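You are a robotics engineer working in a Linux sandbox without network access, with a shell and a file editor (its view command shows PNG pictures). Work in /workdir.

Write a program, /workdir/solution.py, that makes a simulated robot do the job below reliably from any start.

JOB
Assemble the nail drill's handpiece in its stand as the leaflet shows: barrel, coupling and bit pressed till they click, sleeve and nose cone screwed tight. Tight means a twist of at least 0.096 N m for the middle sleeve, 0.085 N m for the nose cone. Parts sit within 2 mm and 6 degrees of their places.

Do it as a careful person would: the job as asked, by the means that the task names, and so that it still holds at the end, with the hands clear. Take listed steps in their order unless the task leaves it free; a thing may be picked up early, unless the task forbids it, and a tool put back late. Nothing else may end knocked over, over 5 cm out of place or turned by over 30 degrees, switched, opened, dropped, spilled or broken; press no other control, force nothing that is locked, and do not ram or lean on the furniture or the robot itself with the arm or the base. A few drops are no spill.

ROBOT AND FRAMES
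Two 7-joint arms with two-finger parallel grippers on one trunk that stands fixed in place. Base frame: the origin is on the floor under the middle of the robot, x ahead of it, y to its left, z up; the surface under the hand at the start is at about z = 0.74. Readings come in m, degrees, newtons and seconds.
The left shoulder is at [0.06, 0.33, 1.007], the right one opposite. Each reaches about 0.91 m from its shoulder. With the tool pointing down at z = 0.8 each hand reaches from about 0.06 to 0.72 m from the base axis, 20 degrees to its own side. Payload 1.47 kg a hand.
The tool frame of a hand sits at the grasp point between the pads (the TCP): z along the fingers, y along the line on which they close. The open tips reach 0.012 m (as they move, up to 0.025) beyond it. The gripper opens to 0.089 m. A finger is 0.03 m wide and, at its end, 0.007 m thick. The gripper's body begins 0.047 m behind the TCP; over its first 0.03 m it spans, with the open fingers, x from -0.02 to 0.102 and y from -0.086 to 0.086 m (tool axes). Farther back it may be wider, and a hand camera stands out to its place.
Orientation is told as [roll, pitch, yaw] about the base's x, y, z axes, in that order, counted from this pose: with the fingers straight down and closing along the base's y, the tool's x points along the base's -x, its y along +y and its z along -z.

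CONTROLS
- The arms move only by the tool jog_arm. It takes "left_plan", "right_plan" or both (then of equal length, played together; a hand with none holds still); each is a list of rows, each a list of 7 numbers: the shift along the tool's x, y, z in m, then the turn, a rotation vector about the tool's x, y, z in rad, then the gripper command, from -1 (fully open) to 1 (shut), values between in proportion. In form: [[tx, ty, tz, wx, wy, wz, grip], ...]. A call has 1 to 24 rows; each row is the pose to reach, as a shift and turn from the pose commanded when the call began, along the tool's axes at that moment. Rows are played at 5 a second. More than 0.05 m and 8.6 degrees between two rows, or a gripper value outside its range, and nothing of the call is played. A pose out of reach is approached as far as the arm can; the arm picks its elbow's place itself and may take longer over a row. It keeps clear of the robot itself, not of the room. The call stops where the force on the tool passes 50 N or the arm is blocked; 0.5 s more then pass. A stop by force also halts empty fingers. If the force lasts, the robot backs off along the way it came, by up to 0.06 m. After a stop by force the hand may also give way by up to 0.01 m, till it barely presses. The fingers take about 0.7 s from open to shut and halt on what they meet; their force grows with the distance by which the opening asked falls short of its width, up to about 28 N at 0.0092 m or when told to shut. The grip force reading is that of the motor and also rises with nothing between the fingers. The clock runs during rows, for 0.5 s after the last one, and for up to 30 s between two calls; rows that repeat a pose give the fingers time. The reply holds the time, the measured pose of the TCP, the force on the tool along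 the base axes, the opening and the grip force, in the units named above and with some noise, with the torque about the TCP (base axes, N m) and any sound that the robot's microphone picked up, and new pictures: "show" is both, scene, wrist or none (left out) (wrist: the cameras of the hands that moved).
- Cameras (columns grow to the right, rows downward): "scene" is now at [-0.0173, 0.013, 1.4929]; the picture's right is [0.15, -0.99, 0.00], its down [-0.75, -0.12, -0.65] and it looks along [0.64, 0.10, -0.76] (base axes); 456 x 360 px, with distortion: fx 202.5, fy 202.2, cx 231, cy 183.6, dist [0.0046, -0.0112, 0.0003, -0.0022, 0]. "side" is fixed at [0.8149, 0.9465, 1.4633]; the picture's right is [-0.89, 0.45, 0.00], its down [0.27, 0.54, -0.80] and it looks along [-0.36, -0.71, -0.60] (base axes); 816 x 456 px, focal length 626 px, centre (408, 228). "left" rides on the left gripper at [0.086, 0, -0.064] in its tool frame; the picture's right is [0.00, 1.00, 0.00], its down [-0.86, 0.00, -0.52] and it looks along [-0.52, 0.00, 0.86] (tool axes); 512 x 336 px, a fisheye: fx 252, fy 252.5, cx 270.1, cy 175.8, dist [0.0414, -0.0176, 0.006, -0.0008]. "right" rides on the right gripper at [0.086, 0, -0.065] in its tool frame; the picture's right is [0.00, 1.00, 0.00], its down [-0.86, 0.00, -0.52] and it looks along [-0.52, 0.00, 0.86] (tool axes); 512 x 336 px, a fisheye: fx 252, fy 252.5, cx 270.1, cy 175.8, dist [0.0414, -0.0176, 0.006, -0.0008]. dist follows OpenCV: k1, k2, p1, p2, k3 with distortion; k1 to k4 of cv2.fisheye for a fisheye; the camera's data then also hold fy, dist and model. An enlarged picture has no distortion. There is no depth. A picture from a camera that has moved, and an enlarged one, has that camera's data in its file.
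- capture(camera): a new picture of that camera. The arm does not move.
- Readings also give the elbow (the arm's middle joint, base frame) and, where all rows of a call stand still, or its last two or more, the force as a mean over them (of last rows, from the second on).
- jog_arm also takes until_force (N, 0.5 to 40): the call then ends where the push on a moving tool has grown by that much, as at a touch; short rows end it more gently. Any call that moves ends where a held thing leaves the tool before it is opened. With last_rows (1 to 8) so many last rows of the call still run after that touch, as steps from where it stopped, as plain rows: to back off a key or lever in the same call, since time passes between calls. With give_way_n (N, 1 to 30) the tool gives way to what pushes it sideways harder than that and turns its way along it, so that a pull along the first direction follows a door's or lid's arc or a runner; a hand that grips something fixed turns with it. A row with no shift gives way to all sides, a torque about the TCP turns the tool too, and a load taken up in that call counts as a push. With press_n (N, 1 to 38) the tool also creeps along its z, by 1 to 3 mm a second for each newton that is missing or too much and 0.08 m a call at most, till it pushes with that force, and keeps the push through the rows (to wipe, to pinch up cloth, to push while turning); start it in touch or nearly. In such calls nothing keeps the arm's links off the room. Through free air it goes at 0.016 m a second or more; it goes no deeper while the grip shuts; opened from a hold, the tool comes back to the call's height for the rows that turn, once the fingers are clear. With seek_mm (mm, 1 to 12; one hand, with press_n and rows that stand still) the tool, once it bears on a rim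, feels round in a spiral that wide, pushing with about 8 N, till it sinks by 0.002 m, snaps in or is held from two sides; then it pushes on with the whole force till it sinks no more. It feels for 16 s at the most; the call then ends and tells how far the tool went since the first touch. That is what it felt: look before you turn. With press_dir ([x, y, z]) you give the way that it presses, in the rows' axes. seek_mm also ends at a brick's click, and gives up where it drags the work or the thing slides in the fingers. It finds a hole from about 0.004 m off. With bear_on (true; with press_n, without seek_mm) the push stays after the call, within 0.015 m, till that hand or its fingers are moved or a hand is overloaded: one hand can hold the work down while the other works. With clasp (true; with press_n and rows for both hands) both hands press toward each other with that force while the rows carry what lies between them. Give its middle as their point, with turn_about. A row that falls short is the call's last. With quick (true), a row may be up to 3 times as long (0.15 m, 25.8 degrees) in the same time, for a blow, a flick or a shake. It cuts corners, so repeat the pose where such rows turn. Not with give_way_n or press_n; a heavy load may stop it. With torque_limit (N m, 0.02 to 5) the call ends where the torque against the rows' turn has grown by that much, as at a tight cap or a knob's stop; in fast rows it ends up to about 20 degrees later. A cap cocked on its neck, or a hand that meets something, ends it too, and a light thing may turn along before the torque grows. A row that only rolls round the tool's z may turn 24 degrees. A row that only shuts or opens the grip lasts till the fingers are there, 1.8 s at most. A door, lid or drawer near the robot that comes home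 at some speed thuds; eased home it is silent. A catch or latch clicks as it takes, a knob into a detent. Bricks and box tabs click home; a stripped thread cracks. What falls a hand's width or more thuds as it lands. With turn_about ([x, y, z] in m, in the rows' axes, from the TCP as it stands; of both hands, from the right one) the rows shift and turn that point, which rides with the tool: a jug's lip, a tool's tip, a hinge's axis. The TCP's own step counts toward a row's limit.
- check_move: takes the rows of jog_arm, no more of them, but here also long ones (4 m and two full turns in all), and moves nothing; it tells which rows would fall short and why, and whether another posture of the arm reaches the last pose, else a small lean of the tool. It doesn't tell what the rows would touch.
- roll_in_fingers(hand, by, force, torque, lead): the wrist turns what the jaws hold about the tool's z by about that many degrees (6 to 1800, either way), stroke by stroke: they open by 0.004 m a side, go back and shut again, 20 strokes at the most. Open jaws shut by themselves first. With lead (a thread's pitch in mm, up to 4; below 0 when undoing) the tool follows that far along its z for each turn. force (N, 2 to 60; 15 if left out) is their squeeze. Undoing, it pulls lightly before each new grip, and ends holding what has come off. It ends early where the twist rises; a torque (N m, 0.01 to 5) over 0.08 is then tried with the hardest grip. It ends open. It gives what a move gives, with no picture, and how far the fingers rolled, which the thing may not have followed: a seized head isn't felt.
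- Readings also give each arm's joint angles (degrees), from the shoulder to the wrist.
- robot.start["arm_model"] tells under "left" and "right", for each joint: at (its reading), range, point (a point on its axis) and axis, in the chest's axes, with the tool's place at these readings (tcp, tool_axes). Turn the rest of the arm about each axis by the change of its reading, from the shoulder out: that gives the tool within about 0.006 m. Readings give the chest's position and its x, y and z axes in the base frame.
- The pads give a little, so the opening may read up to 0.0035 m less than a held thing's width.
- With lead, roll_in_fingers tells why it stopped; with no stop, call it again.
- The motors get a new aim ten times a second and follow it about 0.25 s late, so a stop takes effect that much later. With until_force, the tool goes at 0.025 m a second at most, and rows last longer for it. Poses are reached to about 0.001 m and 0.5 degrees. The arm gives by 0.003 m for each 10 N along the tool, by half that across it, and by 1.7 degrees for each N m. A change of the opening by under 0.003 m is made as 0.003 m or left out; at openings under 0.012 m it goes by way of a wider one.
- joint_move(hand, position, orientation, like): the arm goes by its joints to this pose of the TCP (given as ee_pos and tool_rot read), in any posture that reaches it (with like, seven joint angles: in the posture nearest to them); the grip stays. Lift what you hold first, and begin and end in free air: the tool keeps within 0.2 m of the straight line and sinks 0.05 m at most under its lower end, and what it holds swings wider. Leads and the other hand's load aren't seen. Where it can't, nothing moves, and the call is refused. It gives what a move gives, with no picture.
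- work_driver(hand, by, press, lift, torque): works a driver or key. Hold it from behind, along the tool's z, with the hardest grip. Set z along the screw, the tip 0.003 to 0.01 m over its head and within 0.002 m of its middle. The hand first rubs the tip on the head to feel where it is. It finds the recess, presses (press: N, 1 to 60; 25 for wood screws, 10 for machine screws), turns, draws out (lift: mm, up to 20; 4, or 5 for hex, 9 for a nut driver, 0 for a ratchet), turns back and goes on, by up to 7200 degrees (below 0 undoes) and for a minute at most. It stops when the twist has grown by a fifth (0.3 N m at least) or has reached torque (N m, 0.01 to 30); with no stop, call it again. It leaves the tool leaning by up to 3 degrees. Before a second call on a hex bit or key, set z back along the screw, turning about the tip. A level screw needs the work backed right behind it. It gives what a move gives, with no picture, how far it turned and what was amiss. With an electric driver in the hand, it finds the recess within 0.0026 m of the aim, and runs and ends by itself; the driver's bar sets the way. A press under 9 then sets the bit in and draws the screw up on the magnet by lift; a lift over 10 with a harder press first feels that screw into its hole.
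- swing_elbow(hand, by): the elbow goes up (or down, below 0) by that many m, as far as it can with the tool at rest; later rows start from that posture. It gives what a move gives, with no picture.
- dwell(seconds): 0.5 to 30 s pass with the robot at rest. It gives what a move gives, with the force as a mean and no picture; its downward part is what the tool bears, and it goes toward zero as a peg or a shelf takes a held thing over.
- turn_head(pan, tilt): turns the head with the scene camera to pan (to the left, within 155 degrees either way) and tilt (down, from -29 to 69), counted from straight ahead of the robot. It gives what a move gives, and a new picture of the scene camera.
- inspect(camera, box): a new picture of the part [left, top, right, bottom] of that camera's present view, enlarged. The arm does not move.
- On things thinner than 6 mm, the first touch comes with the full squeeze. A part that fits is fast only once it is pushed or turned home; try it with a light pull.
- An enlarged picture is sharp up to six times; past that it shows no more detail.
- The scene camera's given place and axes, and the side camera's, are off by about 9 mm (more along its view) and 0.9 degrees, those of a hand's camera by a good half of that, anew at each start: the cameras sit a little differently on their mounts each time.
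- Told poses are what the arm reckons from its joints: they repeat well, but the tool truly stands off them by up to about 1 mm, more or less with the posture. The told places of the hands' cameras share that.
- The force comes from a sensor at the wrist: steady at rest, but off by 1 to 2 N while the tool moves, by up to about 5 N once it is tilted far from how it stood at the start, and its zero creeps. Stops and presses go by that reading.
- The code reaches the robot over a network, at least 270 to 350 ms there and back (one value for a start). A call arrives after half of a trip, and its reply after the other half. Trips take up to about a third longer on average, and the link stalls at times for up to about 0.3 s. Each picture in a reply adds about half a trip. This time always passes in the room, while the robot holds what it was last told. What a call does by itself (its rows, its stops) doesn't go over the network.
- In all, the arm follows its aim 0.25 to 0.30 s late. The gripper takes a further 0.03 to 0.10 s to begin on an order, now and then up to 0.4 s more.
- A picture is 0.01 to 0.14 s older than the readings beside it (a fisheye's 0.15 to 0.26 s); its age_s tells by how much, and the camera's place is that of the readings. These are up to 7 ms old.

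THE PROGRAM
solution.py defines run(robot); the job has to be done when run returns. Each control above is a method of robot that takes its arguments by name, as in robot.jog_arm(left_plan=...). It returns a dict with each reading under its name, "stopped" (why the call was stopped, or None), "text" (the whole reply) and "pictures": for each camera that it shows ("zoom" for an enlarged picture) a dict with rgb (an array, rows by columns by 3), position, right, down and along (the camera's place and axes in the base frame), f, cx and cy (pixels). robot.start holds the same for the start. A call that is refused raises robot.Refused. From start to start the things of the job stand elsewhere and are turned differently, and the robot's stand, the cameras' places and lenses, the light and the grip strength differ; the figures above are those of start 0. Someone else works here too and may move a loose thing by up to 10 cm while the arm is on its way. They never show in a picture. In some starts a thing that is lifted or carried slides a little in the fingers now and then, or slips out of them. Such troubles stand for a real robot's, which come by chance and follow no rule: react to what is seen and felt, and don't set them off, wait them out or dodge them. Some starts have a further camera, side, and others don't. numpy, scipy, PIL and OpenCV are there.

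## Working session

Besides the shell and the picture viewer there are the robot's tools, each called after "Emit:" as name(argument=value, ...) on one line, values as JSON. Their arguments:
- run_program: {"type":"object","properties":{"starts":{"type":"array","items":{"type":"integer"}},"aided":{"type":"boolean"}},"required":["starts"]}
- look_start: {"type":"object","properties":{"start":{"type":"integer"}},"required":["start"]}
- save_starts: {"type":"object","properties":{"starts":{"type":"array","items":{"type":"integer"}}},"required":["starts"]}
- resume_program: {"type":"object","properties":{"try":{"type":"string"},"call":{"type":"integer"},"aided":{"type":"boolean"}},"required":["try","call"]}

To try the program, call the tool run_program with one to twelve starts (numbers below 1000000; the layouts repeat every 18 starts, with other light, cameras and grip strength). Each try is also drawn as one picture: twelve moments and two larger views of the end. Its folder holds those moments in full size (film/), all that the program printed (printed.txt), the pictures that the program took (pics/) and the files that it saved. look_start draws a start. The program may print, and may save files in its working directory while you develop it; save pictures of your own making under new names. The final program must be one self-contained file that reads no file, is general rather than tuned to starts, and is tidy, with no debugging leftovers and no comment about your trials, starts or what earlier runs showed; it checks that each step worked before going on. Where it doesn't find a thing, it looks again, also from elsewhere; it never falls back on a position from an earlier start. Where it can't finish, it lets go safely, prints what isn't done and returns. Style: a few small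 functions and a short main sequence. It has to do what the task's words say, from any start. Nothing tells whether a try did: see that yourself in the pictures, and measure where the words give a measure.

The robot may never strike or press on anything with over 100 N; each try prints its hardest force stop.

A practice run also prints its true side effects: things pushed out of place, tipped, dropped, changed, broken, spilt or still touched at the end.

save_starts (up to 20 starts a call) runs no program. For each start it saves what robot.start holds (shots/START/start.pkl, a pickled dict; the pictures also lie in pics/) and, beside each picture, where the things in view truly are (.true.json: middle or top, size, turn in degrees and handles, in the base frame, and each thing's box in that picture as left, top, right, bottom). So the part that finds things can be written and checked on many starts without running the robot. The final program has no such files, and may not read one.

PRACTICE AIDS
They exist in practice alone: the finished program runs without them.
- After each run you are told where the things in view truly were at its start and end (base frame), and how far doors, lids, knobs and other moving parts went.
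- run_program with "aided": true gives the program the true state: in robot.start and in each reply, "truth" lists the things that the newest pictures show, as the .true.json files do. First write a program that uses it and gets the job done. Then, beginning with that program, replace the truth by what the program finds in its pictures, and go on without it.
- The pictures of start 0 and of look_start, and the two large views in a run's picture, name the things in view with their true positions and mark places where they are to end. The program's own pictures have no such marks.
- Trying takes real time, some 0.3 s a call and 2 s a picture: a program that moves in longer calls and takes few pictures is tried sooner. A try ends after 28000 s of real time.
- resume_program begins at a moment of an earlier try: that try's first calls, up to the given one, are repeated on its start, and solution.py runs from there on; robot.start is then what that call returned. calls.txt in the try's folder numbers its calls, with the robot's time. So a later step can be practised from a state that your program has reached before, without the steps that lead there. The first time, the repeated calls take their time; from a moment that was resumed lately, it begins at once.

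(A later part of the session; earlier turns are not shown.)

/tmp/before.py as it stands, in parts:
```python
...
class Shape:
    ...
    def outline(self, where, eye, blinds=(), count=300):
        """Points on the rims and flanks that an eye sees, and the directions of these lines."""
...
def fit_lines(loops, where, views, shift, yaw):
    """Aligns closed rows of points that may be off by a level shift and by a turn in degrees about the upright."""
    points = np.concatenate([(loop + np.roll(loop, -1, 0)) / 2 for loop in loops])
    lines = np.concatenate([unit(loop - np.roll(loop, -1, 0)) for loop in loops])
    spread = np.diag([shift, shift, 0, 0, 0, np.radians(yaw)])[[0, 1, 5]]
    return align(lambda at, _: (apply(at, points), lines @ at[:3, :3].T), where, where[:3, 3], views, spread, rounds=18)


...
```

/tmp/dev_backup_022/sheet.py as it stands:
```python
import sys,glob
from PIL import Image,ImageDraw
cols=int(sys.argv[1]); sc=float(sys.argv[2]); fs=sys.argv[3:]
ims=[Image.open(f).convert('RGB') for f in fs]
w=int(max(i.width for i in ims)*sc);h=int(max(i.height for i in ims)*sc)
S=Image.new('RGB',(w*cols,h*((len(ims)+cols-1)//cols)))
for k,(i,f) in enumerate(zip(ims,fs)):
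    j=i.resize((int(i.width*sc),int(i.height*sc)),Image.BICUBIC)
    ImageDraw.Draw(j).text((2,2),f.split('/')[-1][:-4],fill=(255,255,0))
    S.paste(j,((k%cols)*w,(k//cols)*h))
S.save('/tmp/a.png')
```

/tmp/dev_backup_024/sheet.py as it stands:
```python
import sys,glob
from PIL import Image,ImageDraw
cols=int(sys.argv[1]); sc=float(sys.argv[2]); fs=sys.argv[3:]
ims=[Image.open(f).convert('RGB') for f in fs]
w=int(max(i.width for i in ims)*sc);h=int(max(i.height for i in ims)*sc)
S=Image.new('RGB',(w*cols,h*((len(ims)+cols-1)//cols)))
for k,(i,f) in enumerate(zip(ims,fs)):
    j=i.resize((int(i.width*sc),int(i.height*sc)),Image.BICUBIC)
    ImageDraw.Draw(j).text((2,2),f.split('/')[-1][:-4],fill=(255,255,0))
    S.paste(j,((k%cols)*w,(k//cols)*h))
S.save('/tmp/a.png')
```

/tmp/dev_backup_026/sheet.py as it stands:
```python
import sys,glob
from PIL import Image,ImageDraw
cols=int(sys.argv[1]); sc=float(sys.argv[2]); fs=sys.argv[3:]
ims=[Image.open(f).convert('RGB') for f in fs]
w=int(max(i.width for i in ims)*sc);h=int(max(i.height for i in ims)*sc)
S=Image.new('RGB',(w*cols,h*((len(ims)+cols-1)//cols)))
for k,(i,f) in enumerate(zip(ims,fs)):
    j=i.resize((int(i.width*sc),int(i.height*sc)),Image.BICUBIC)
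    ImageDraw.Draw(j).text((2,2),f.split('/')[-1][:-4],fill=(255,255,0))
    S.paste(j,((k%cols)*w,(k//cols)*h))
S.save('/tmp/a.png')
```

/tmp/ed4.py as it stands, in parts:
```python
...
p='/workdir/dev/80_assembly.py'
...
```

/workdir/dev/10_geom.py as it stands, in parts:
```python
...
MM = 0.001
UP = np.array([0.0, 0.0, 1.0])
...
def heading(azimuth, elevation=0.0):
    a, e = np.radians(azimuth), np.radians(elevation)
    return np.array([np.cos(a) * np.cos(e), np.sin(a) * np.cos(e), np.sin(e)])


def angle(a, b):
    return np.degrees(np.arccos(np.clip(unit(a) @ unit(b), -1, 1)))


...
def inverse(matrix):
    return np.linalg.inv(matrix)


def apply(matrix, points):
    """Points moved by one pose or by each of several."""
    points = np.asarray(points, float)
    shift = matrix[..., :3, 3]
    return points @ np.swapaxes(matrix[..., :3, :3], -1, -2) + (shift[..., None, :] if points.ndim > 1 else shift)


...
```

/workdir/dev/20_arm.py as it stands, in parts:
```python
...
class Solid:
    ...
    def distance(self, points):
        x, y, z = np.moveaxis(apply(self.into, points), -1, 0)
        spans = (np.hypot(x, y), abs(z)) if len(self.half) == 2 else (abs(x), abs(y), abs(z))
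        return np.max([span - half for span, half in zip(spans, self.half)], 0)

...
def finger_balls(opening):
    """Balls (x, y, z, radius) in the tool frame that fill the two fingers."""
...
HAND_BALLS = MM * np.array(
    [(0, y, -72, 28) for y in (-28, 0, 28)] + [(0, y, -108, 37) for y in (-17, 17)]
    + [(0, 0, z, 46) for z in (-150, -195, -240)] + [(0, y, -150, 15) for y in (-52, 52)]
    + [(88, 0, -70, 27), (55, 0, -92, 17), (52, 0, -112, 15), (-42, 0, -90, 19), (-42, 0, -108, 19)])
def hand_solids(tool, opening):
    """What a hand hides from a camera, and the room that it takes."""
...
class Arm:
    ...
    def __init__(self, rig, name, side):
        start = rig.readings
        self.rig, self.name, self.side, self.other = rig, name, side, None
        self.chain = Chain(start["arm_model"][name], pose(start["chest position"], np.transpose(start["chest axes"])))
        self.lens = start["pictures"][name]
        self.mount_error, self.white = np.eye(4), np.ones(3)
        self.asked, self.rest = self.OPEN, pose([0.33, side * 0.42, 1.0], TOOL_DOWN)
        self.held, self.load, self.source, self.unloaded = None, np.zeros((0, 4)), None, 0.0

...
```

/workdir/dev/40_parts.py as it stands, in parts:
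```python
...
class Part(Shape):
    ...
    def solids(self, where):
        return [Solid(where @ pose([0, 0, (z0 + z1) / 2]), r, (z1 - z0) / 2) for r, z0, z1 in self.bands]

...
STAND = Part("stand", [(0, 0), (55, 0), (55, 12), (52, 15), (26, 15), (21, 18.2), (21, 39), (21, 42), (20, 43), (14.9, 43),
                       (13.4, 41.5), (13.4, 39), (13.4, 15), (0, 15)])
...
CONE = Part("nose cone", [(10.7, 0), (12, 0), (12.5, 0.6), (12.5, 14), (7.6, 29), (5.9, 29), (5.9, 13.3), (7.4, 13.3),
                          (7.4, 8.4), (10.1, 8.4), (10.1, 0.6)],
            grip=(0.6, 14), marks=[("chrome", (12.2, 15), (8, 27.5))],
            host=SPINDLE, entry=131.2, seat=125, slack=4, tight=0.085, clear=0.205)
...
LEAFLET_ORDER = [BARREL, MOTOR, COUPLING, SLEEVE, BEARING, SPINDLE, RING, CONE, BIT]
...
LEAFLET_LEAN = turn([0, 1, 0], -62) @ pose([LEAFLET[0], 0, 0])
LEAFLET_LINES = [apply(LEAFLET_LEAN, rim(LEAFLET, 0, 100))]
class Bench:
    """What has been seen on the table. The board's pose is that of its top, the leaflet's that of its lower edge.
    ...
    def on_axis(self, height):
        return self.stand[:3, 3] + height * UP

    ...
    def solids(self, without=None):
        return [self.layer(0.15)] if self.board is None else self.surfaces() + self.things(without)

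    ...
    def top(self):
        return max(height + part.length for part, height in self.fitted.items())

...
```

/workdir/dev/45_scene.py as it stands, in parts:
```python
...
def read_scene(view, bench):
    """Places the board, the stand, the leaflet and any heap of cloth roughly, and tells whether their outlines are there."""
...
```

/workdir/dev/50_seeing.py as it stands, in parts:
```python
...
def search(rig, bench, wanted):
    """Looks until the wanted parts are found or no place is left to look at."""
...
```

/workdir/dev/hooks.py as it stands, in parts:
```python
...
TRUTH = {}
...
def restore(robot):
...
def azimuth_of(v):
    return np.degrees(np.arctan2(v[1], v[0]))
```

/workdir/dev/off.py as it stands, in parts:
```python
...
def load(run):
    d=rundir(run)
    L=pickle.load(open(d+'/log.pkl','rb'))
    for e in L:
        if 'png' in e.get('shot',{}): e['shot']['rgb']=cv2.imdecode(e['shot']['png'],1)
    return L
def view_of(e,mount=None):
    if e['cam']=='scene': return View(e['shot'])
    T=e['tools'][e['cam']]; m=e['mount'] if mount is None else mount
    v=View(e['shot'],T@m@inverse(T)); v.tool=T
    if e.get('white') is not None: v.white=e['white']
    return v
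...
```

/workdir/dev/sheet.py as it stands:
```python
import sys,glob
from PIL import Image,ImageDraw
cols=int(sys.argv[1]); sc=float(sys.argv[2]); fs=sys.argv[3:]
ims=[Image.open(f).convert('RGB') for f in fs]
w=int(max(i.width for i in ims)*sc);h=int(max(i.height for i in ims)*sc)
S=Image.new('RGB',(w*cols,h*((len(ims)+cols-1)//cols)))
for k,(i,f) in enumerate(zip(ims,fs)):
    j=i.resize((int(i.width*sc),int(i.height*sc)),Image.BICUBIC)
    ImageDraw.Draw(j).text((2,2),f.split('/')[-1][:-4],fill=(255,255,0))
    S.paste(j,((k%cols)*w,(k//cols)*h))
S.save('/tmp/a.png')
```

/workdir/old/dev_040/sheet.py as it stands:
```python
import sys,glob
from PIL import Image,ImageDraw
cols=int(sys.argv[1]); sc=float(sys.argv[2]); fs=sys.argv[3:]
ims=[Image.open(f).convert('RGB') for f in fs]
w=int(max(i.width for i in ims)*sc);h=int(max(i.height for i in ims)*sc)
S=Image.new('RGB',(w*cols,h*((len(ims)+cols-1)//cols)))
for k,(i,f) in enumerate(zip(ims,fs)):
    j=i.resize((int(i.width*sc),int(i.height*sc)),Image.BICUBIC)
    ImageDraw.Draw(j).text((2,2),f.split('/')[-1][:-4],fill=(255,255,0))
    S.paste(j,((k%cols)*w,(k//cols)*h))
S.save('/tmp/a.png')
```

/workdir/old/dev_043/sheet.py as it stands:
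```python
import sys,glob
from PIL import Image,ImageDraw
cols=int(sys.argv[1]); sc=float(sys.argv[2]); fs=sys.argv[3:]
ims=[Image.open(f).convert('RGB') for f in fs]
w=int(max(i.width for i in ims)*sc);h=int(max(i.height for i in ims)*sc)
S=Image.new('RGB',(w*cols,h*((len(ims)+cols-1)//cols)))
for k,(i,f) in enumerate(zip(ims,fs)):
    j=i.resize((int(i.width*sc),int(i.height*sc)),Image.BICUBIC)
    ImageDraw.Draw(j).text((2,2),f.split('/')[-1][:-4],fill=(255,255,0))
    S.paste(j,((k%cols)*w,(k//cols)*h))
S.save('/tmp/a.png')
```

```bash
cd /workdir; awk '/done motor/,/done coupling/' runs/046_start145/out.txt | grep -v -E "survey|examine|register|calib|  plan|found .* 0\.[01]|miss |foot |eased|refused" | cut -c1-190 | head -130
```

```text
1126 == checkpoint 220 done motor t 516.5
1132   grasp right 0.021 [[0.152, -0.988, 0.0], [-0.003, 0.022, 0.015]] direct
1154   last look 0.6123 [-0.633, 0.0294, -0.9099] 0.5871
1160   at grasp [-0.5606, 0.1953, -0.1035] [0.0, -1.2, 0.1]
1162   closed 0.012 27.6 [0.2, -0.9, 0.2]
1172   lifted 0.012 [0.4, -1.0, -0.3]
1265   held [-3.6821, -5.9759, -0.4122] tilt 0.8345 score [0.49, 0.48, 0.44, 0.49] off [-3.3105, -5.4336]
1312   held [0.2673, -0.1187, -1.0208] tilt 0.7977 score [0.38, 0.25, 0.3, 0.3] off [0.7724, 0.2266]
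1334   poised [-0.4818, -0.0149, 97.363] [1.5, -2.4, 1.0]
1344   #260 jog_arm stopped in row 8 (right hand): the force on the tool changed by as much as was asked; the commanded pose now lies on the row's line, as far along as the tool got
1344   lowered to [-0.4143, 0.8105, 93.0042] [1.3, -3.0, 2.1]
1344    truth coupling [0.665, -0.065, 0.857] yaw 63.0 tilt 2 [0.848, 0.866]
1366   wiggled to [-0.07, 0.172, 92.9582] [1.7, -2.6, 4.5]
1366    truth coupling [0.665, -0.066, 0.857] yaw 63.0 tilt 1 [0.848, 0.866]
1370     press [0.6, 0.6, 8.3582] [0.4, -3.1, 9.7]
1375     press [0.6, 0.6, 8.2582] [0.8, -3.1, 12.0]
1381     press [0.7, 0.5, 8.0582] [-0.2, -3.3, 15.7]
1385     press [0.6, 0.7, 7.9582] [0.7, -3.1, 16.8]
1390     press [0.1, 0.3, 7.8582] [1.1, -2.5, 18.0]
1395     press [0.3, 0.3, 7.5582] [1.4, -2.3, 18.9]
1400     press [-0.2, 0.0, 7.3582] [1.9, -1.6, 19.3]
1405     press [0.5, 0.5, 6.8582] [1.9, -1.9, 19.9]
1409     press [0.1, 1.3, 4.8582] [3.6, 0.6, 18.4]
1414     press [-0.6, 1.3, 3.6582] [4.2, 1.8, 17.6]
1418     press [-0.4, 1.5, 2.9582] [4.1, 3.4, 17.7]
1422     press [-0.4, 1.7, 1.4582] [3.8, 5.1, 17.4]
1426     press [-0.2, 1.6, -0.3418] [4.3, 6.8, 15.9]
1426   lowered to [-0.1595, 2.1477, 84.5386] [4.3, 6.8, 15.9]
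1426    truth coupling [0.664, -0.065, 0.852] yaw 82.0 tilt 39 [0.84, 0.863]
1456   measured [-0.6986, -0.0407, 90.9674] tilt 6.6414 0.2277
1456    truth coupling [0.664, -0.067, 0.853] yaw 90.0 tilt 47 [0.841, 0.865]
1456    truth stand [0.663, -0.072, 0.772] yaw 0.0 tilt 0 [0.749, 0.795]
1471   measured [0.3728, 0.0917, 85.9665] tilt 0.4856 0.0244
1471    truth coupling [0.664, -0.067, 0.853] yaw 90.0 tilt 47 [0.841, 0.865]
1471    truth stand [0.663, -0.072, 0.772] yaw 0.0 tilt 0 [0.749, 0.795]
1482   measured [0.0745, 0.9285, 93.4835] tilt 3.339 0.2152
1482    truth coupling [0.664, -0.067, 0.853] yaw 90.0 tilt 47 [0.841, 0.865]
1482    truth stand [0.663, -0.072, 0.772] yaw 0.0 tilt 0 [0.749, 0.795]
1482 TROUBLE the coupling is not on the stack
1482    truth coupling [0.664, -0.067, 0.853] yaw 90.0 tilt 47 [0.841, 0.865]
2076     #480 found lock ring 0.48 alt 0.29 flip 0.48 err 0.4 tilt 179/0 [0.52, -0.078, 0.758] [0.01, -0.01, -1.0]
3529 TROUBLE the coupling was not found
3529    truth coupling [0.664, -0.067, 0.853] yaw 90.0 tilt 47 [0.841, 0.865]
3619   over right [-3.038, 3.8936, 3.8622] 30.0835 0.1809 -5.8 [150.0, 0.0]
3643 TROUBLE the coupling sits askew
3643    truth coupling [0.747, 0.05, 0.746] yaw -169.0 tilt 89 [0.738, 0.754]
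3659   over right [2.032, 3.0996, 0.5263] 20.4998 0.0859 23.2 [180.0, 0.0]
3659 TROUBLE the coupling was not made out from above
3659    truth coupling [0.747, 0.05, 0.746] yaw -169.0 tilt 89 [0.738, 0.754]
3671   over right [2.7678, 0.7181, 1.7514] 30.836 0.0803 23.4 [180.0, 0.0]
3671 TROUBLE the coupling was not made out from above
3671    truth coupling [0.747, 0.05, 0.746] yaw -169.0 tilt 89 [0.738, 0.754]
3766   loosen 0.0321 [6.6406, -0.3133, 18.0477] [-0.4324, 0.0715, -0.8988]
3824   grasp left 0.021 [[0.153, -0.988, 0.0], [-0.003, 0.022, 0.023]] direct
3839   last look 0.6114 [0.5282, 0.004, -1.2668] 0.58
3844   at grasp [1.4737, -0.7919, -3.8224] [-2.2, 1.3, 4.4]
3844   closed 0.0208 0.1 [-2.2, 1.3, 4.4]
3847 TROUBLE the fingers missed the coupling
3847    truth coupling [0.747, 0.05, 0.746] yaw -169.0 tilt 89 [0.738, 0.754]
3876   grasp left 0.021 [[-0.004, -1.0, 0.0], [0.0, 0.022, 0.023]] direct
3888   last look 0.6211 [0.2506, 0.4522, -1.172] 0.3466
3893   #1084 jog_arm stopped in row 9 (left hand): the force on the tool changed by as much as was asked; the commanded pose now lies on the row's line, as far along as the tool got
3893   at grasp [0.7564, -0.3089, -9.4559] [0.1, -0.4, 0.4]
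3893   closed 0.0204 0.1 [0.1, -0.4, 0.4]
3896 TROUBLE the fingers missed the coupling
3896    truth coupling [0.747, 0.05, 0.746] yaw -169.0 tilt 89 [0.738, 0.754]
3929   grasp left 0.021 [[0.281, -0.96, 0.0], [-0.006, 0.022, 0.023]] direct
3944   last look 0.6113 [0.1632, 0.237, -1.1412] 0.6528
3949   #1101 jog_arm stopped in row 9 (left hand): the force on the tool changed by as much as was asked; the commanded pose now lies on the row's line, as far along as the tool got
3949   at grasp [0.9497, -0.3853, -6.4804] [-0.2, -0.5, 0.9]
3949   closed 0.0204 0.0 [-0.2, -0.5, 0.9]
3952 TROUBLE the fingers missed the coupling
3952    truth coupling [0.747, 0.05, 0.746] yaw -169.0 tilt 89 [0.738, 0.754]
4055   grasp left 0.021 [[0.248, -0.969, 0.0], [-0.006, 0.022, 0.023]] direct
4069   last look 0.5631 [0.6077, -0.0559, -1.2067] 0.7834
4074   at grasp [0.9539, -0.7315, -3.3855] [-1.2, -0.1, 4.2]
4074   closed 0.0204 0.1 [-1.2, -0.1, 4.2]
4077 TROUBLE the fingers missed the coupling
4077    truth coupling [0.747, 0.05, 0.746] yaw -169.0 tilt 89 [0.738, 0.754]
4109   grasp left 0.021 [[-0.021, -0.966, 0.259], [0.001, 0.023, 0.015]] staged
4121   last look 0.6251 [-0.2882, -0.4435, -0.8587] 0.4549
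4126   at grasp [-0.4366, -0.6576, -0.8098] [-0.7, -0.1, 3.3]
4129   closed 0.012 27.3 [0.2, 0.3, 1.4]
4136   lifted 0.012 [-0.1, -0.3, 0.8]
4154   put down [0.3583, -0.1117, -0.795] [-0.7, 0.2, 3.4]
4179   grasp right 0.021 [[-0.437, 0.899, 0.0], [0.01, -0.02, 0.021]] direct
4200   last look 0.6542 [-0.1693, 0.002, -1.1611] 0.5553
4204   at grasp [0.0357, 0.7268, 0.4452] [-0.7, 0.6, -0.7]
4206   closed 0.012 27.9 [-0.4, 0.6, -0.6]
4214   lifted 0.012 [-0.2, 0.4, -0.1]
4292   held [-0.0973, -0.028, -1.0547] tilt 1.9513 score [0.41, 0.41, 0.41, 0.41] off [0.1598, 0.6898]
4322   poised [-0.2122, -0.485, 97.4665] [0.5, -1.4, 0.5]
4331   #1211 jog_arm stopped in row 8 (right hand): the force on the tool changed by as much as was asked; the commanded pose now lies on the row's line, as far along as the tool got
4331   lowered to [0.8837, 0.2564, 93.1176] [0.4, -1.6, 1.0]
4331    truth coupling [0.663, -0.072, 0.855] yaw -8.0 tilt 1 [0.845, 0.864]
4352   wiggled to [0.5074, 0.5092, 93.0236] [0.8, -2.1, 3.5]
4352    truth coupling [0.663, -0.071, 0.854] yaw -8.0 tilt 1 [0.845, 0.863]
4358     press [0.8, 0.2, 8.3236] [-1.0, -2.4, 9.4]
4363     press [0.7, 0.3, 7.9236] [-0.3, -2.4, 11.4]
4369     press [0.6, 0.4, 6.9236] [-0.3, -2.2, 13.7]
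4373     press [0.3, 0.3, 6.5236] [0.3, -2.5, 15.1]
4378     press [0.2, 0.7, 6.2236] [0.1, -2.5, 16.3]
4382     press [0.1, 0.6, 5.9236] [-0.2, -1.8, 17.7]
4386     press [0.2, 0.6, 5.9236] [-0.4, -1.8, 18.0]
4390     press [-0.2, -0.3, 5.6236] [0.7, -1.2, 19.3]
4394     press [0.3, 0.0, 5.3236] [-0.2, -1.7, 20.2]
4398     press [0.1, -0.1, 5.1236] [0.2, -1.1, 21.2]
4398   lowered to [1.0437, 0.8319, 90.2396] [0.2, -1.1, 21.2]
4398    truth coupling [0.663, -0.071, 0.851] yaw -8.0 tilt 1 [0.842, 0.86]
4457   held [-0.508, -0.4741, 0.3307] tilt 1.5161 score [0.47, 0.47, 0.47, 0.47] off [-0.1871, -0.5069]
4457   checked 90.7727
4457    truth coupling [0.663, -0.072, 0.852] yaw -8.0 tilt 1 [0.843, 0.861]
4464   measured [-0.5293, -1.4864, 90.7006] tilt 1.6418 0.5824
4464    truth coupling [0.663, -0.072, 0.852] yaw -8.0 tilt 1 [0.843, 0.861]
4464    truth stand [0.663, -0.072, 0.772] yaw 0.0 tilt 0 [0.749, 0.795]
4486   over right [0.152, 0.0348, -0.3813] 1.5033 0.5618 -35.9 [120.0, 0.0]
4486   off centre [0.0327, -0.0326] 0.3433
4491     press [-0.4533, -0.0649, 8.917] [-0.5, 0.0, -0.4]
4493     press [1.0467, 0.3351, 7.717] [-1.0, -0.1, 2.3]
4497     press [0.7467, 0.3351, 7.517] [-0.3, -0.8, 6.7]
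4501     press [0.9467, 0.3351, 7.517] [-1.0, -0.2, 10.4]
4505     press [0.9467, 0.4351, 7.417] [-1.1, -0.5, 13.6]
4509     press [0.9467, 0.1351, 7.317] [-0.6, -0.1, 17.6]
4513     press [0.8467, -0.0649, 7.317] [-0.9, -0.6, 20.7]
4517   #1257 jog_arm heard: snap
4517     press [-0.1533, 0.2351, 3.317] [-0.7, -0.3, 19.5]
4531   measured [-0.4725, -0.0687, 86.8309] tilt 1.3751 0.4287
4531    truth coupling [0.663, -0.071, 0.848] yaw -7.0 tilt 0 [0.839, 0.856]
4531    truth stand [0.663, -0.072, 0.772] yaw 0.0 tilt 0 [0.749, 0.795]
4531 == checkpoint 1263 done coupling t 3017.1
```

```bash
cd /workdir; awk '/done motor/,/not on the stack/' runs/046_start145/out.txt | grep -E "register|foot |held " | cut -c1-190; ls runs/046_start145/d_2[3-9]?_* runs/046_start145/d_1[01]*pick*; python3 dev/sheet.py 2 0.6 runs/046_start145/d_2[345]?_insert_coupling.jpg  runs/046_start145/d_10[68]*pick*
```

```text
1225     register motor 0.4614 [0.3092, 0.0018, 1.0248] 0.5635 from 65 -7
1264     register motor 0.4122 [-0.344, -0.433, 0.9669] 1.0228 from 155 -7
1264     foot [-0.0021, 0.0008, 0.0119] 0.4843
1265     foot [-2.1531, -5.3713, -0.2632] 0.2487
1265   held [-3.6821, -5.9759, -0.4122] tilt 0.8345 score [0.49, 0.48, 0.44, 0.49] off [-3.3105, -5.4336]
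1274     register motor 0.4045 [-0.442, -0.6053, 1.0798] 1.2639 from 155 -7
1311     register motor 0.4875 [0.2824, -0.3401, 0.9962] 0.0076 from 65 11
1312     foot [-0.2229, -0.5672, -1.1663] 0.3942
1312     foot [-0.0186, 0.0072, -0.4837] 0.4816
1312   held [0.2673, -0.1187, -1.0208] tilt 0.7977 score [0.38, 0.25, 0.3, 0.3] off [0.7724, 0.2266]
1456     register motor 0.377 [-0.4516, 0.1136, 0.4918] 0.2255 from 65 11
1471     register motor 0.3572 [-0.591, -2.1454, 0.0084] 1.5949 from 165 0
1482     register motor 0.2772 [-0.844, 0.2258, 0.668] 0.1158 from 75 1
runs/046_start145/d_1066_pick_coupling.jpg
runs/046_start145/d_1082_pick_coupling.jpg
runs/046_start145/d_1099_pick_coupling.jpg
runs/046_start145/d_1150_pick_coupling.jpg
runs/046_start145/d_115_pick_barrel.jpg
runs/046_start145/d_1164_pick_coupling.jpg
runs/046_start145/d_1185_pick_coupling.jpg
runs/046_start145/d_246_insert_coupling.jpg
runs/046_start145/d_254_insert_coupling.jpg
runs/046_start145/d_282_measure_coupling.jpg
runs/046_start145/d_288_measure_coupling.jpg
runs/046_start145/d_294_measure_coupling.jpg
```

View /tmp/a.png

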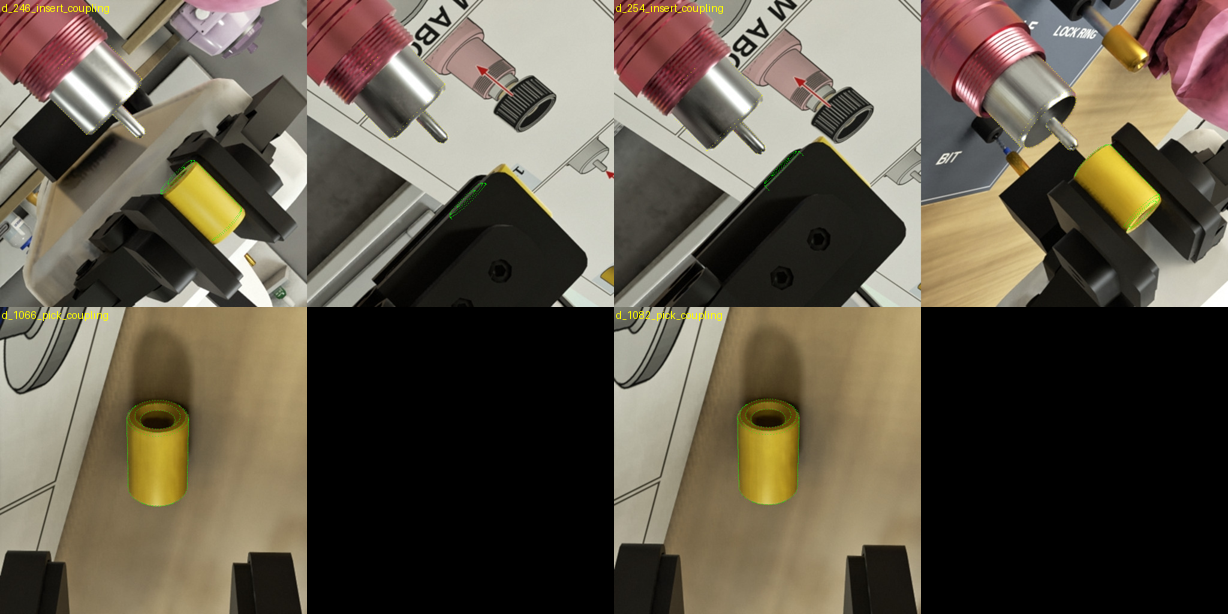

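```bash
cd /workdir; python3 - <<'E'
import glob,re,numpy as np
rows=[];n=0
for f in sorted(glob.glob('/workdir/runs/04[06]_*/out.txt')+glob.glob('/workdir/runs/034_*/out.txt')):
    L=open(f).read().split('\n')
    for i,l in enumerate(L):
        m=re.search(r' foot \[(.*)\] (.*)',l)
        if m:
            n+=1
            v=np.array(eval(m[1])); 
            if np.hypot(*v[:2])>1.2 and float(m[2])>0.1:
                held=next(x for x in L[i:] if ' held [' in x); low=next(x for x in L[i:] if 'lowered to' in x or 'checked' in x); tr=next(x for x in L[i:] if ' truth ' in x)
                st=next(x for x in L[i:] if 'truth stand' in x)
                d=(np.array(eval(re.search(r'\[.*?\]',tr)[0]))-np.array(eval(re.search(r'\[.*?\]',st)[0])))*1e3
                print(f[14:26],l.split()[0],v.round(1),m[2][:4],'held',np.round(eval(re.search(r'\[.*?\]',held)[0]),1),low.split()[1],tr.split()[2],d.round(0))
print(n)
E
cat > /tmp/l145.py <<'E'
exec(open('/workdir/dev/off.py').read())
src=open('/workdir/dev/hooks.py').read(); _say=say; exec(src); say=_say
STATE=open(glob.glob('/workdir/runs/046_start145/cp_1263*')[0]).read()
rig,bench,_=restore(None)
print('model leaflet middle',apply(bench.leaflet@LEAFLET_LEAN,[0,0,0]),azimuth_of(bench.leaflet[:3,0])-90, TRUTH.get('leaflet'))
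J=pickle.load(open('/workdir/runs/046_start145/jogs.pkl','rb'))
for name,n,tag,before,goal,tool,k,stopped,force,joints in J:
    if tag=='pick coupling' and k.get('until_force')==6:
        balls=np.vstack([finger_balls(0.0206),HAND_BALLS]); P=apply(tool,balls[:,:3])
        out=[]
        for i,s in enumerate(bench.solids()):
            d=s.distance(P)-balls[:,3]
            if d.min()<0.012: out.append((i,round(d.min()*1e3,1),(balls[d.argmin()]*1e3).round(0).tolist()))
        print(n,bool(stopped),force,tool[:3,2].round(2),tool[:3,1].round(2),out)
E
python3 /tmp/l145.py
```

```text
034_start110 1799 [-1.5 -0.5  0.1] 0.58 held [ 0.1 -1.1 -0.3] lowered middle [ 1.  2. 84.]
034_start110 2695 [ 1.8  0.7 -0.5] 0.40 held [ 1.  -1.6  0.3] lowered nose [ -1.   1. 124.]
034_start116 1371 [-1.5  4.3  0.2] 0.33 held [-3.6  7.3  0.3] lowered coupling [ 3. -6. 85.]
040_start123 1837 [-1.6 -0.6 -0.1] 0.68 held [0.8 1.4 0.4] lowered middle [ 0.  1. 84.]
040_start125 1415 [-0.8  5.7 -0.3] 0.33 held [-1.1  8.9 -0.4] lowered coupling [ 2. -7. 76.]
040_start125 1456 [ 0.5 -3.1  0. ] 0.47 held [-0.2  0.2 -1.3] lowered coupling [ 2. -7. 76.]
040_start126 2625 [ 1.6 -0.6 -0. ] 0.41 held [ 1.4 -2.  -0.3] lowered lock [-2.  1. 96.]
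040_start126 3260 [-0.4 -2.3 -0. ] 0.45 held [ 3.1 -2.   0.5] lowered nose [ -2.   1. 124.]
040_start129 2343 [ 1.4 -0.5  0.1] 0.45 held [ 1.1  0.2 -0.5] lowered nose [  0.   0. 124.]
040_start130 1562 [-1.3  0.5  0.1] 0.49 held [-0.  -0.4  0.5] lowered middle [ 0.  0. 88.]
040_start130 1562 [ 1.   1.7 -0.3] 0.60 held [-0.  -0.4  0.5] lowered middle [ 0.  0. 88.]
046_start145 1265 [-2.2 -5.4 -0.3] 0.24 held [-3.7 -6.  -0.4] lowered coupling [ 2.  7. 85.]
046_start145 5505 [ 0.5  2.4 -0.1] 0.43 held [ 0.6  1.1 -0.4] lowered nose [ -1.   1. 137.]
046_start152 2835 [-0.3  1.7 -0.7] 0.29 held [-1.4  1.8  0.2] lowered nose [  1.  -1. 124.]
046_start154 2941 [ 0.4  2.2 -0.4] 0.42 held [0.2 1.3 0.6] lowered nose [  0.   0. 124.]
318
model leaflet middle [0.8425 0.0643 0.8731] -94.98184652565752 {'name': 'leaflet', 'centre': [0.864, 0.05, 0.873], 'size': [0.42, 0.193, 0.265], 'yaw': -94.0, 'tilt': 0, 'foot_top_z': [0.74, 1.005]}
230 False [ 0.  -1.2  0.1] [ 0.13  0.1  -0.99] [-0.81 -0.57 -0.17] [(0, np.float64(0.3), [11.0, 14.0, 21.0, 4.0]), (1, np.float64(6.1), [-4.0, 19.0, 5.0, 4.0]), (2, np.float64(9.5), [0.0, 23.0, -19.0, 13.0]), (3, np.float64(8.6), [88.0, 0.0, -70.0, 27.0])]
1068 False [-2.2  1.3  4.4] [ 0.17  0.01 -0.99] [-0.97 -0.18 -0.17] [(0, np.float64(3.9), [-11.0, 14.0, 21.0, 4.0]), (3, np.float64(5.2), [11.0, -14.0, 21.0, 4.0])]
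1084 True [ 0.1 -0.4  0.4] [ 0.17  0.01 -0.99] [-0.97 -0.18 -0.17] [(0, np.float64(9.5), [-11.0, 14.0, 21.0, 4.0]), (3, np.float64(9.3), [11.0, -14.0, 21.0, 4.0])]
1101 True [-0.2 -0.5  0.9] [ 0.17  0.   -0.99] [-0.97 -0.17 -0.16] [(0, np.float64(6.6), [-11.0, 14.0, 21.0, 4.0]), (3, np.float64(7.6), [11.0, -14.0, 21.0, 4.0])]
1152 False [-1.2 -0.1  4.2] [ 0.17  0.01 -0.98] [-0.97 -0.18 -0.17] [(0, np.float64(3.5), [-11.0, 14.0, 21.0, 4.0]), (3, np.float64(5.0), [11.0, -14.0, 21.0, 4.0])]
1166 False [-0.7 -0.1  3.3] [ 0.04 -0.27 -0.96] [ 0.98  0.18 -0.01] [(0, np.float64(1.5), [11.0, 14.0, 21.0, 4.0]), (3, np.float64(2.7), [0.0, 48.0, -43.0, 12.0])]
1187 False [-0.7  0.6 -0.7] [-0.01 -0.   -1.  ] [ 0.01  1.   -0.  ] [(0, np.float64(1.9), [-11.0, 14.0, 21.0, 4.0])]
```

```bash
cd /workdir; cat > /tmp/lf.py <<'E'
exec(open('/workdir/dev/off.py').read())
src=open('/workdir/dev/hooks.py').read(); _say=say; exec(src); say=_say
out=[]
for d in sorted(glob.glob('/workdir/runs/04[06]_start*')+glob.glob('/workdir/runs/03[24]_start*')):
    TRUTH.clear()
    STATE=open(glob.glob(d+'/cp_*searched*')[0]).read()
    rig,bench,_=restore(None)
    if 'leaflet' not in TRUTH: continue
    t=TRUTH['leaflet']; loc=apply(inverse(bench.leaflet),t['centre'])*1e3
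    out.append('%s: %.1f %.1f %.1f'%(d[-3:],loc[0],loc[1],azimuth_of(bench.leaflet[:3,0])-90-t['yaw']))
print(' | '.join(out))
E
python3 /tmp/lf.py; sed -n 1,60p dev/45_scene.py; python3 dev/sheet.py 2 0.6 $(ls runs/034_start116/d_*insert_coupling.jpg | head -2) $(ls runs/040_start125/d_*insert_coupling.jpg | head -2)
```

```text
101: 93.4 0.2 0.4 | 105: 93.5 -0.2 -0.5 | 107: 93.8 -1.6 -0.2 | t90: 92.1 0.2 0.4 | t91: 95.3 1.5 0.0 | t92: 91.9 -3.5 0.3 | t93: 92.4 1.0 0.4 | t94: 93.1 0.6 0.1 | t95: 93.2 -0.6 0.4 | t96: 93.0 1.3 0.2 | t98: 92.1 -8.1 -0.2 | t99: 92.5 -0.8 0.3 | 108: 94.8 0.3 -0.2 | 109: 93.9 5.9 0.1 | 110: 93.8 -0.3 0.1 | 111: 93.8 -0.6 0.6 | 112: 94.3 -0.1 0.1 | 113: 92.8 1.4 0.5 | 114: 93.3 0.1 0.6 | 115: 92.3 -1.5 0.7 | 116: 92.8 -0.7 0.3 | 117: 91.6 1.2 0.3 | 118: 92.4 -0.4 0.1 | 119: 93.4 7.4 0.6 | 120: 95.0 -1.3 0.1 | 121: 93.6 1.3 -0.3 | 122: 92.0 -0.4 -0.7 | 123: 92.0 -0.2 -0.4 | 124: 94.0 1.0 0.6 | 125: 95.3 -3.0 -0.1 | 126: 93.8 0.3 0.5 | 127: 93.9 -1.8 0.4 | 128: 93.6 -2.4 -0.1 | 129: 92.6 0.7 0.4 | 130: 93.4 -0.7 0.3 | 131: 92.8 6.6 0.7 | 144: 94.4 2.2 0.3 | 145: 87.0 -11.9 0.0 | 146: 94.9 -1.2 -0.0 | 147: 95.5 -0.3 0.6 | 148: 92.9 -1.7 0.3 | 149: 94.0 -4.6 1.0 | 150: 94.2 1.4 0.4 | 151: 91.4 -3.3 0.8 | 152: 92.8 0.7 0.3 | 153: 93.1 1.4 -0.1 | 154: 91.4 -3.0 0.4 | 155: 93.9 -1.4 0.6


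# ---------------------------------------------------------------- finding things in pictures

def placements(xs, ys, z, yaws=(0,)):
    poses = np.repeat([turn(UP, yaw) for yaw in yaws], len(xs) * len(ys), 0)
    poses[:, :3, 3] = np.tile(grid(xs, ys, [z]), (len(yaws), 1))
    return poses


def best_placement(view, feature, inside, outside, poses):
    """Of many poses, the one that best puts some points where a feature of the picture is high and others where it is low."""
    feature = cv2.GaussianBlur(feature.astype(np.float32), (0, 0), 1.5)
    high, low = (sample(feature, view.pixels(apply(poses, points))) for points in (inside, outside))
    return poses[np.sqrt(np.clip(high - low, 0, None) * (high * low != 0)).mean(1).argmax()]


def slid(view, part, where, reach):
    """The level shift of a pose, within some reach, that best suits a view, led by its score."""
    steps = np.arange(-reach, reach, 2 * MM)
    shifts = grid(steps, steps, *[[0]] * 4)
    match = Match(view, *part.outline(where, view.eye, count=120), part.middle(where))
    scores = match.sums(shifts, 4 * MM * np.eye(6)[:2]) / max(match.count, 20)
    return scores.max(), pose(shifts[scores.argmax(), :3]) @ where


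def cloth(view, scale):
    """The pixels of a heap of pink cloth, at a scale in pixels to the millimetre."""
    red, green, blue = np.moveaxis((view.rgb + 5) / view.white, 2, 0)
    mask = binary_fill_holes((red > 1.12 * green) & (blue > 1.02 * green)).astype(np.uint8)
    for operation, size in ((cv2.MORPH_CLOSE, 12), (cv2.MORPH_OPEN, 34), (cv2.MORPH_DILATE, 6)):
        mask = cv2.morphologyEx(mask, operation, disc(size * scale))
    return mask


def disc(size):
    return cv2.getStructuringElement(cv2.MORPH_ELLIPSE, (int(size) | 1,) * 2)


def white_in(view, bench):
    """The colour in which a camera sees white, judged from the board."""
    colours = view.colours(apply(bench.board, grid(*np.outer(BOARD[:2] - 0.01, np.linspace(-1, 1, 30)), [0])))
    return np.sqrt(3) * unit(np.median(unit(colours[colours.all(1)]), 0) / BOARD_TINT)


def read_scene(view, bench):
    """Places the board, the stand, the leaflet and any heap of cloth roughly, and tells whether their outlines are there."""
    red, _, blue = np.moveaxis(np.log(view.rgb + 5), 2, 0)
    xs, ys, yaws = np.arange(0.42, 0.8, 0.01), np.arange(-0.3, 0.35, 0.01), range(-20, 21, 4)
    board = best_placement(view, blue - red, rim(BOARD, -0.014), rim(BOARD, 0.014),
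                           placements(xs, ys, bench.table + 2 * BOARD[2], yaws))
    board, board_score = fit_lines(BOARD_LINES, board, [view], 0.004, 1.5)
    leaflet = best_placement(view, blue, *(apply(LEAFLET_LEAN, rim(LEAFLET, gap)) for gap in (-0.012, 0.012)),
                             placements(xs[:25] - xs[0] + board[0, 3] + 0.08, ys, bench.table, yaws))
    leaflet, leaflet_score = fit_lines(LEAFLET_LINES, leaflet, [view], 0.006, 2)
    anchors = apply(board, grid(np.arange(-0.16, 0.17, 0.08), np.arange(-0.24, 0.25, 0.08), [STAND_FOOT]))
    stand = max((slid(view, STAND, pose(anchor), 0.045) for anchor in anchors), key=first)[1]
    stand, stand_score = fit(STAND, stand, [view], 0.003, rise=1e-4)
    say('  scene', board_score, leaflet_score, stand_score)
    if min(board_score, leaflet_score, stand_score) < 0.1:
```

View /tmp/a.png

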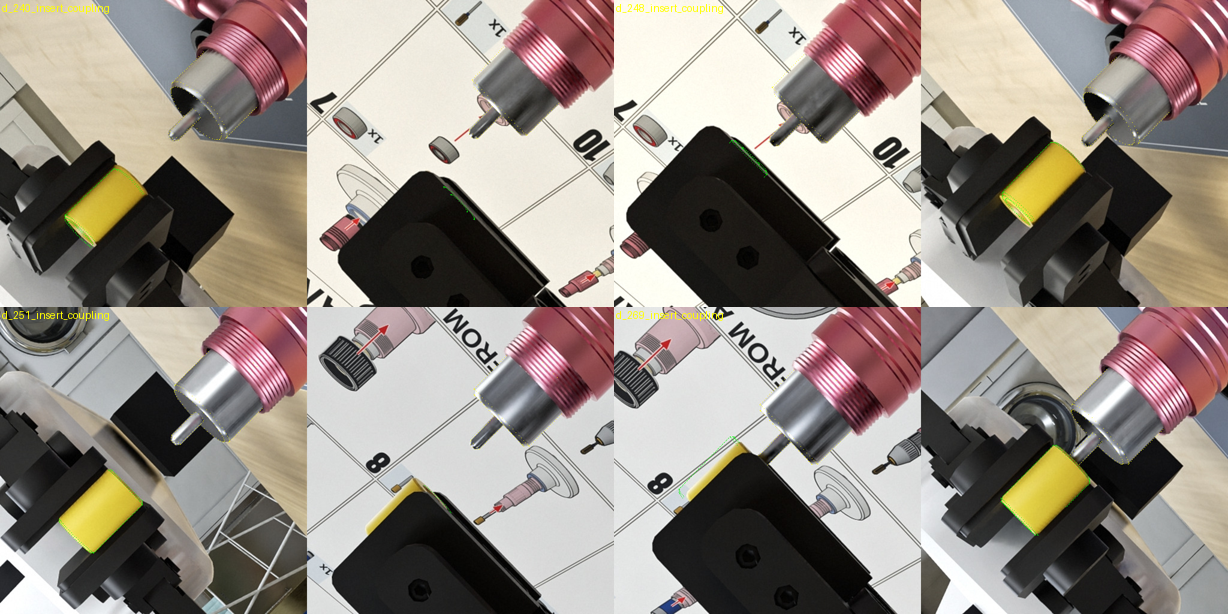

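```bash
cd /workdir; cat > /tmp/vis.py <<'E'
exec(open('/workdir/dev/off.py').read())
byname={p.name:p for p in LEAFLET_ORDER}
R=[]
for d in sorted(glob.glob('/workdir/runs/034_start*')+glob.glob('/workdir/runs/04[06]_start*'))[int(sys.argv[1])::2]:
    L=pickle.load(open(d+'/log.pkl','rb'))
    for e in L:
        if not e['tag'].startswith('insert'): continue
        part=byname[e['tag'][7:]]; nt=e['note']
        if nt['arm']==e['cam']: continue
        bench=Bench(); bench.stand=nt['stand']
        bench.fitted={STAND:0,**{p:p.seat for p in LEAFLET_ORDER[:LEAFLET_ORDER.index(part)]}}
        target=bench.on_axis(bench.top()); side=1 if e['cam']=='left' else -1
        hand=hand_solids(e['tools'][nt['arm']],e['widths'][nt['arm']])
        el=(-18,-10,-2) if part is CONE else (6,-2,16)
        N=np.array([[len(part.outline(nt['where'],target+0.22*heading(180-side*a,x),hand)[0]) for a in range(-10,111,10)] for x in el])
        eye=np.array(e['shot']['position']); n=len(part.outline(nt['where'],eye,hand)[0])
        R.append((d[-12:],e['n'],part.name,n,N,(180-azimuth_of(eye-target))*side%360,90-angle(eye-target,UP),(nt['where']-bench.stand)[2,3]>bench.top()))
pickle.dump(R,open('/tmp/vis%s.pkl'%sys.argv[1],'wb'))
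E
(timeout 560 python3 /tmp/vis.py 0 & timeout 560 python3 /tmp/vis.py 1; wait); python3 - <<'E'
import pickle,numpy as np
np.set_printoptions(linewidth=200)
R=pickle.load(open('/tmp/vis0.pkl','rb'))+pickle.load(open('/tmp/vis1.pkl','rb'))
for n in dict.fromkeys(r[2] for r in R):
    g=np.array([r[3]/r[4].max() for r in R if r[2]==n and r[7]])
    print(n,len(g),np.percentile(g,[0,2,5,10,25,50]).round(2))
for r in R:
    if r[3]/r[4].max()<0.25 and r[7] and r[2]=='coupling': print(r[0],r[1],r[3],round(r[5]),round(r[6]),r[4][0],r[4][1])
E
```

```text
barrel 74 [0.4  0.5  0.53 0.54 0.61 0.81]
motor 74 [0.8  0.81 0.82 0.82 0.83 0.9 ]
coupling 94 [0.15 0.31 0.47 0.65 0.7  0.81]
middle sleeve 74 [0.59 0.61 0.62 0.63 0.79 0.87]
bearing 76 [0.59 0.66 0.73 0.75 0.77 0.81]
spindle 74 [0.82 0.82 0.83 0.83 0.84 0.9 ]
lock ring 72 [0.77 0.78 0.79 0.82 0.89 0.95]
nose cone 78 [0.53 0.6  0.63 0.74 0.9  0.96]
bit 72 [0.52 0.55 0.56 0.57 0.6  0.8 ]
034_start116 242 40 20 -2 [  0   0   0   0   0   0   0   0  87 111 130 147 168] [ 43  38  36  37  40  42  48  56 145 168 191 207 230]
040_start125 279 40 10 -2 [  0   0   0   0   0   0  97 117 135 152 103 184 167] [ 36  34  40  40  45  55 152 173 197 213 172 243 226]
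```

```bash
cd /workdir; python3 - <<'E'
import pickle,numpy as np
np.set_printoptions(linewidth=200)
R=pickle.load(open('/tmp/vis0.pkl','rb'))+pickle.load(open('/tmp/vis1.pkl','rb'))
for r in R:
    if (r[3]/r[4].max()<0.62 or r[0][-3:] in('116','125','145') and r[1]<300) and r[7] and r[2]=='coupling': print(r[0],r[1],r[3],round(r[3]/r[4].max(),2),round(r[5]),round(r[6]),r[4][0],r[4][1])
E
cat /tmp/ec.py; ls runs/034_start116/cp*motor* runs/040_start125/cp*motor* runs/046_start145/cp*motor*; grep -h -B3 "closed 0.012 \|closed 0.0119 " runs/04[06]_*/out.txt | grep " grasp .*direct" | sed 's/.*\[\[/[[/' | sort -k6 | awk '{printf "%s | ", $0}' | sed 's/ direct//g'
```

```text
034_start108 268 165 0.47 20 6 [104 105 105 166 178 180 185 191 195 201 206 214 262] [184 184 185 237 246 251 256 261 265 270 275 280 328]
034_start116 234 264 1.0 110 16 [  0   0   0  72 104 112 124 134 146 154 164 172 179] [108 105 105 176 191 199 208 215 223 230 237 243 248]
034_start116 240 175 0.66 20 -2 [  0   0   0  69 104 112 124 134 145 154 162 172 178] [110 106 105 176 191 199 208 216 222 229 236 243 248]
034_start116 242 40 0.16 20 -2 [  0   0   0   0   0   0   0   0  87 111 130 147 168] [ 43  38  36  37  40  42  48  56 145 168 191 207 230]
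034_start116 248 247 1.0 110 16 [  0   0   0   0   0   0   0   0  91 111 131 148 166] [ 43  36  34  36  39  41  46  53 144 165 189 207 228]
034_start116 291 306 1.0 110 16 [108 107 153 171 180 184 189 195 199 205 210 215 220] [186 186 228 242 249 254 260 265 269 274 279 281 287]
034_start116 297 241 0.79 20 -2 [108 107 108 170 180 183 189 194 198 204 209 215 220] [186 186 226 241 249 254 260 264 268 273 278 281 287]
040_start122 277 218 0.62 10 -2 [139 139 139 176 192 197 201 205 212 217 222 234 266] [220 218 218 248 261 265 270 276 281 285 292 301 329]
040_start125 245 197 0.7 110 6 [  0  75 106 118 129 140 150 158 168 178 186 199 197] [ 31 115 134 157 172 184 197 214 226 239 250 262 261]
040_start125 251 136 0.39 10 -2 [  0  73 106 118 128 140 150 158 168 178 190 264 195] [ 35 110 135 158 171 185 197 216 227 239 254 329 261]
040_start125 271 263 0.74 100 6 [  0  84 109 124 134 143 154 163 173 181 191 263 265] [  0  91 122 150 167 184 200 220 231 241 252 323 328]
040_start125 277 120 0.34 10 -2 [  0  84 108 123 133 143 153 162 172 181 189 247 265] [  0  87 120 148 166 183 198 219 230 241 250 306 328]
040_start125 279 40 0.15 10 -2 [  0   0   0   0   0   0  97 117 135 152 103 184 167] [ 36  34  40  40  45  55 152 173 197 213 172 243 226]
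040_start125 285 275 1.0 100 16 [  0   0   0   0   0   1  98 115 133 152 105 185 168] [ 44  43  46  51  52  58 154 176 198 215 174 245 229]
046_start145 240 262 0.91 110 -2 [  0   0   0  95 112 124 135 146 154 164 174 184 197] [114 113 116 192 202 209 217 224 231 239 246 251 262]
046_start145 246 196 0.68 20 -2 [  0   0   0  95 112 124 135 146 154 164 174 184 198] [116 117 118 196 205 211 220 224 231 239 246 251 263]
046_start145 248 121 0.47 20 -2 [  0   0   0   0   0   0   0  90 109 125 140 155 171] [124 122 120 119 119 118 120 194 203 212 222 231 245]
046_start145 254 260 1.01 110 16 [  0   4  11   9   7   6   3  92 113 129 143 158 172] [143 142 141 142 141 141 142 215 223 231 238 244 254]
046_start151 247 178 0.57 20 6 [109 154 172 178 184 189 195 200 204 209 217 221 220] [189 227 242 249 254 260 264 268 273 278 282 288 286]
def find(rig, bench, part):
    if part not in bench.loose:
        examine(nearer(rig, bench.lost[part]), bench, bench.lost[part])
    if part not in bench.loose:
        raise Missing('gone')
def run(robot):
    rig, bench, _ = restore(robot)
    try:
        say('RESULT', assemble(rig, bench, COUPLING)); tell_truth(COUPLING, MOTOR, BARREL, STAND)
    except Exception:
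        say(traceback.format_exc())
    save_log()
runs/034_start116/cp_217_done_motor.txt
runs/040_start125/cp_227_done_motor.txt
runs/046_start145/cp_220_done_motor.txt
[[-0.02, 1.0, 0.0], [0.0, -0.021, 0.015]] | [[-0.059, -0.998, 0.0], [0.001, 0.022, 0.015]] | [[0.152, -0.988, 0.0], [-0.003, 0.022, 0.015]] | [[0.998, -0.058, 0.0], [-0.021, 0.001, 0.015]] | [[-0.009, 1.0, 0.0], [0.0, -0.022, 0.021]] | [[-0.017, 1.0, 0.0], [0.0, -0.022, 0.021]] | [[-0.017, 1.0, 0.0], [0.0, -0.022, 0.021]] | [[-0.02, -1.0, 0.0], [0.0, 0.022, 0.021]] | [[-0.023, -1.0, 0.0], [0.006, 0.022, 0.021]] | [[-0.026, 1.0, 0.0], [0.001, -0.022, 0.021]] | [[-0.04, 0.999, 0.0], [0.001, -0.022, 0.021]] | [[-0.291, 0.957, 0.0], [0.007, -0.021, 0.021]] | [[-0.434, 0.901, 0.0], [0.01, -0.02, 0.021]] | [[-0.437, 0.899, 0.0], [0.01, -0.02, 0.021]] | [[0.157, -0.988, 0.0], [-0.004, 0.022, 0.021]] | [[0.404, 0.915, 0.0], [-0.009, -0.021, 0.021]] | [[0.0, 0.0, -1.0], [0.0, 0.0, 0.037]] | 
```

```bash
cd /workdir; cat > /tmp/lf2.py <<'E'
exec(open('/workdir/dev/off.py').read())
src=open('/workdir/dev/hooks.py').read(); exec(src)
def say(*a): pass
C=[]
for d in sorted(glob.glob('/workdir/runs/04[06]_start*')+glob.glob('/workdir/runs/03[24]_start*'))[int(sys.argv[1])::2]:
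    TRUTH.clear()
    STATE=open(glob.glob(d+'/cp_*searched*')[0]).read()
    rig,bench,_=restore(None)
    L=pickle.load(open(d+'/log.pkl','rb'))
    sc=[e for e in L if e['tag']=='scene'][-1]; bo=[e for e in L if e['tag']=='board'][-2:]
    sc['shot']['rgb']=cv2.imdecode(sc['shot']['png'],1)
    b=Bench()
    if not read_scene(view_of(sc),b): continue
    C.append((d[-3:],bench.stand@inverse(b.stand)@b.leaflet,bo,TRUTH['leaflet']))
pickle.dump(C,open('/tmp/lf%s.pkl'%sys.argv[1],'wb'))
E
(timeout 500 python3 /tmp/lf2.py 0 & timeout 500 python3 /tmp/lf2.py 1; wait)
cat > /tmp/lf3.py <<'E'
exec(open('/workdir/dev/off.py').read())
C=pickle.load(open('/tmp/lf0.pkl','rb'))+pickle.load(open('/tmp/lf1.pkl','rb'))
E={}
for name,start,bo,t in C:
    for e in bo: e['shot']['rgb']=cv2.imdecode(e['shot']['png'],1)
    views=[view_of(e) for e in bo]
    def err(w): return np.r_[(apply(inverse(w),t['centre'])*1e3)[:2]-[93.4,0],np.degrees(np.arctan2(w[1,0],w[0,0]))-90-t['yaw']]
    E.setdefault('start',[]).append(err(start))
    E.setdefault('old',[]).append(err(fit_lines(LEAFLET_LINES,start,views,0.004,1)[0]))
    E.setdefault('multi',[]).append(err(max((fit_lines(LEAFLET_LINES,start,views,s*MM,1) for s in (3,4,6,9)),key=last)[0]))
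for k,v in E.items():
    v=abs(np.array(v)); print(k,len(v),[np.sort(v[:,i])[-4:].round(1) for i in range(3)],np.median(v,0).round(1))
E
timeout 280 python3 /tmp/lf3.py
```

```text
start 48 [array([ 6.3,  7. , 19.4, 24.3]), array([7.4, 7.9, 8.4, 8.7]), array([2. , 2. , 2. , 2.4])] [2.5 2.8 0.6]
old 48 [array([1.9, 2. , 2. , 2.1]), array([3.5, 4.5, 7.3, 8.3]), array([0.7, 0.8, 0.9, 1. ])] [0.7 1.1 0.3]
multi 48 [array([1.9, 2. , 2. , 2. ]), array([3.3, 3.5, 4.5, 8.3]), array([0.7, 0.8, 0.9, 1. ])] [0.7 1.2 0.3]
```

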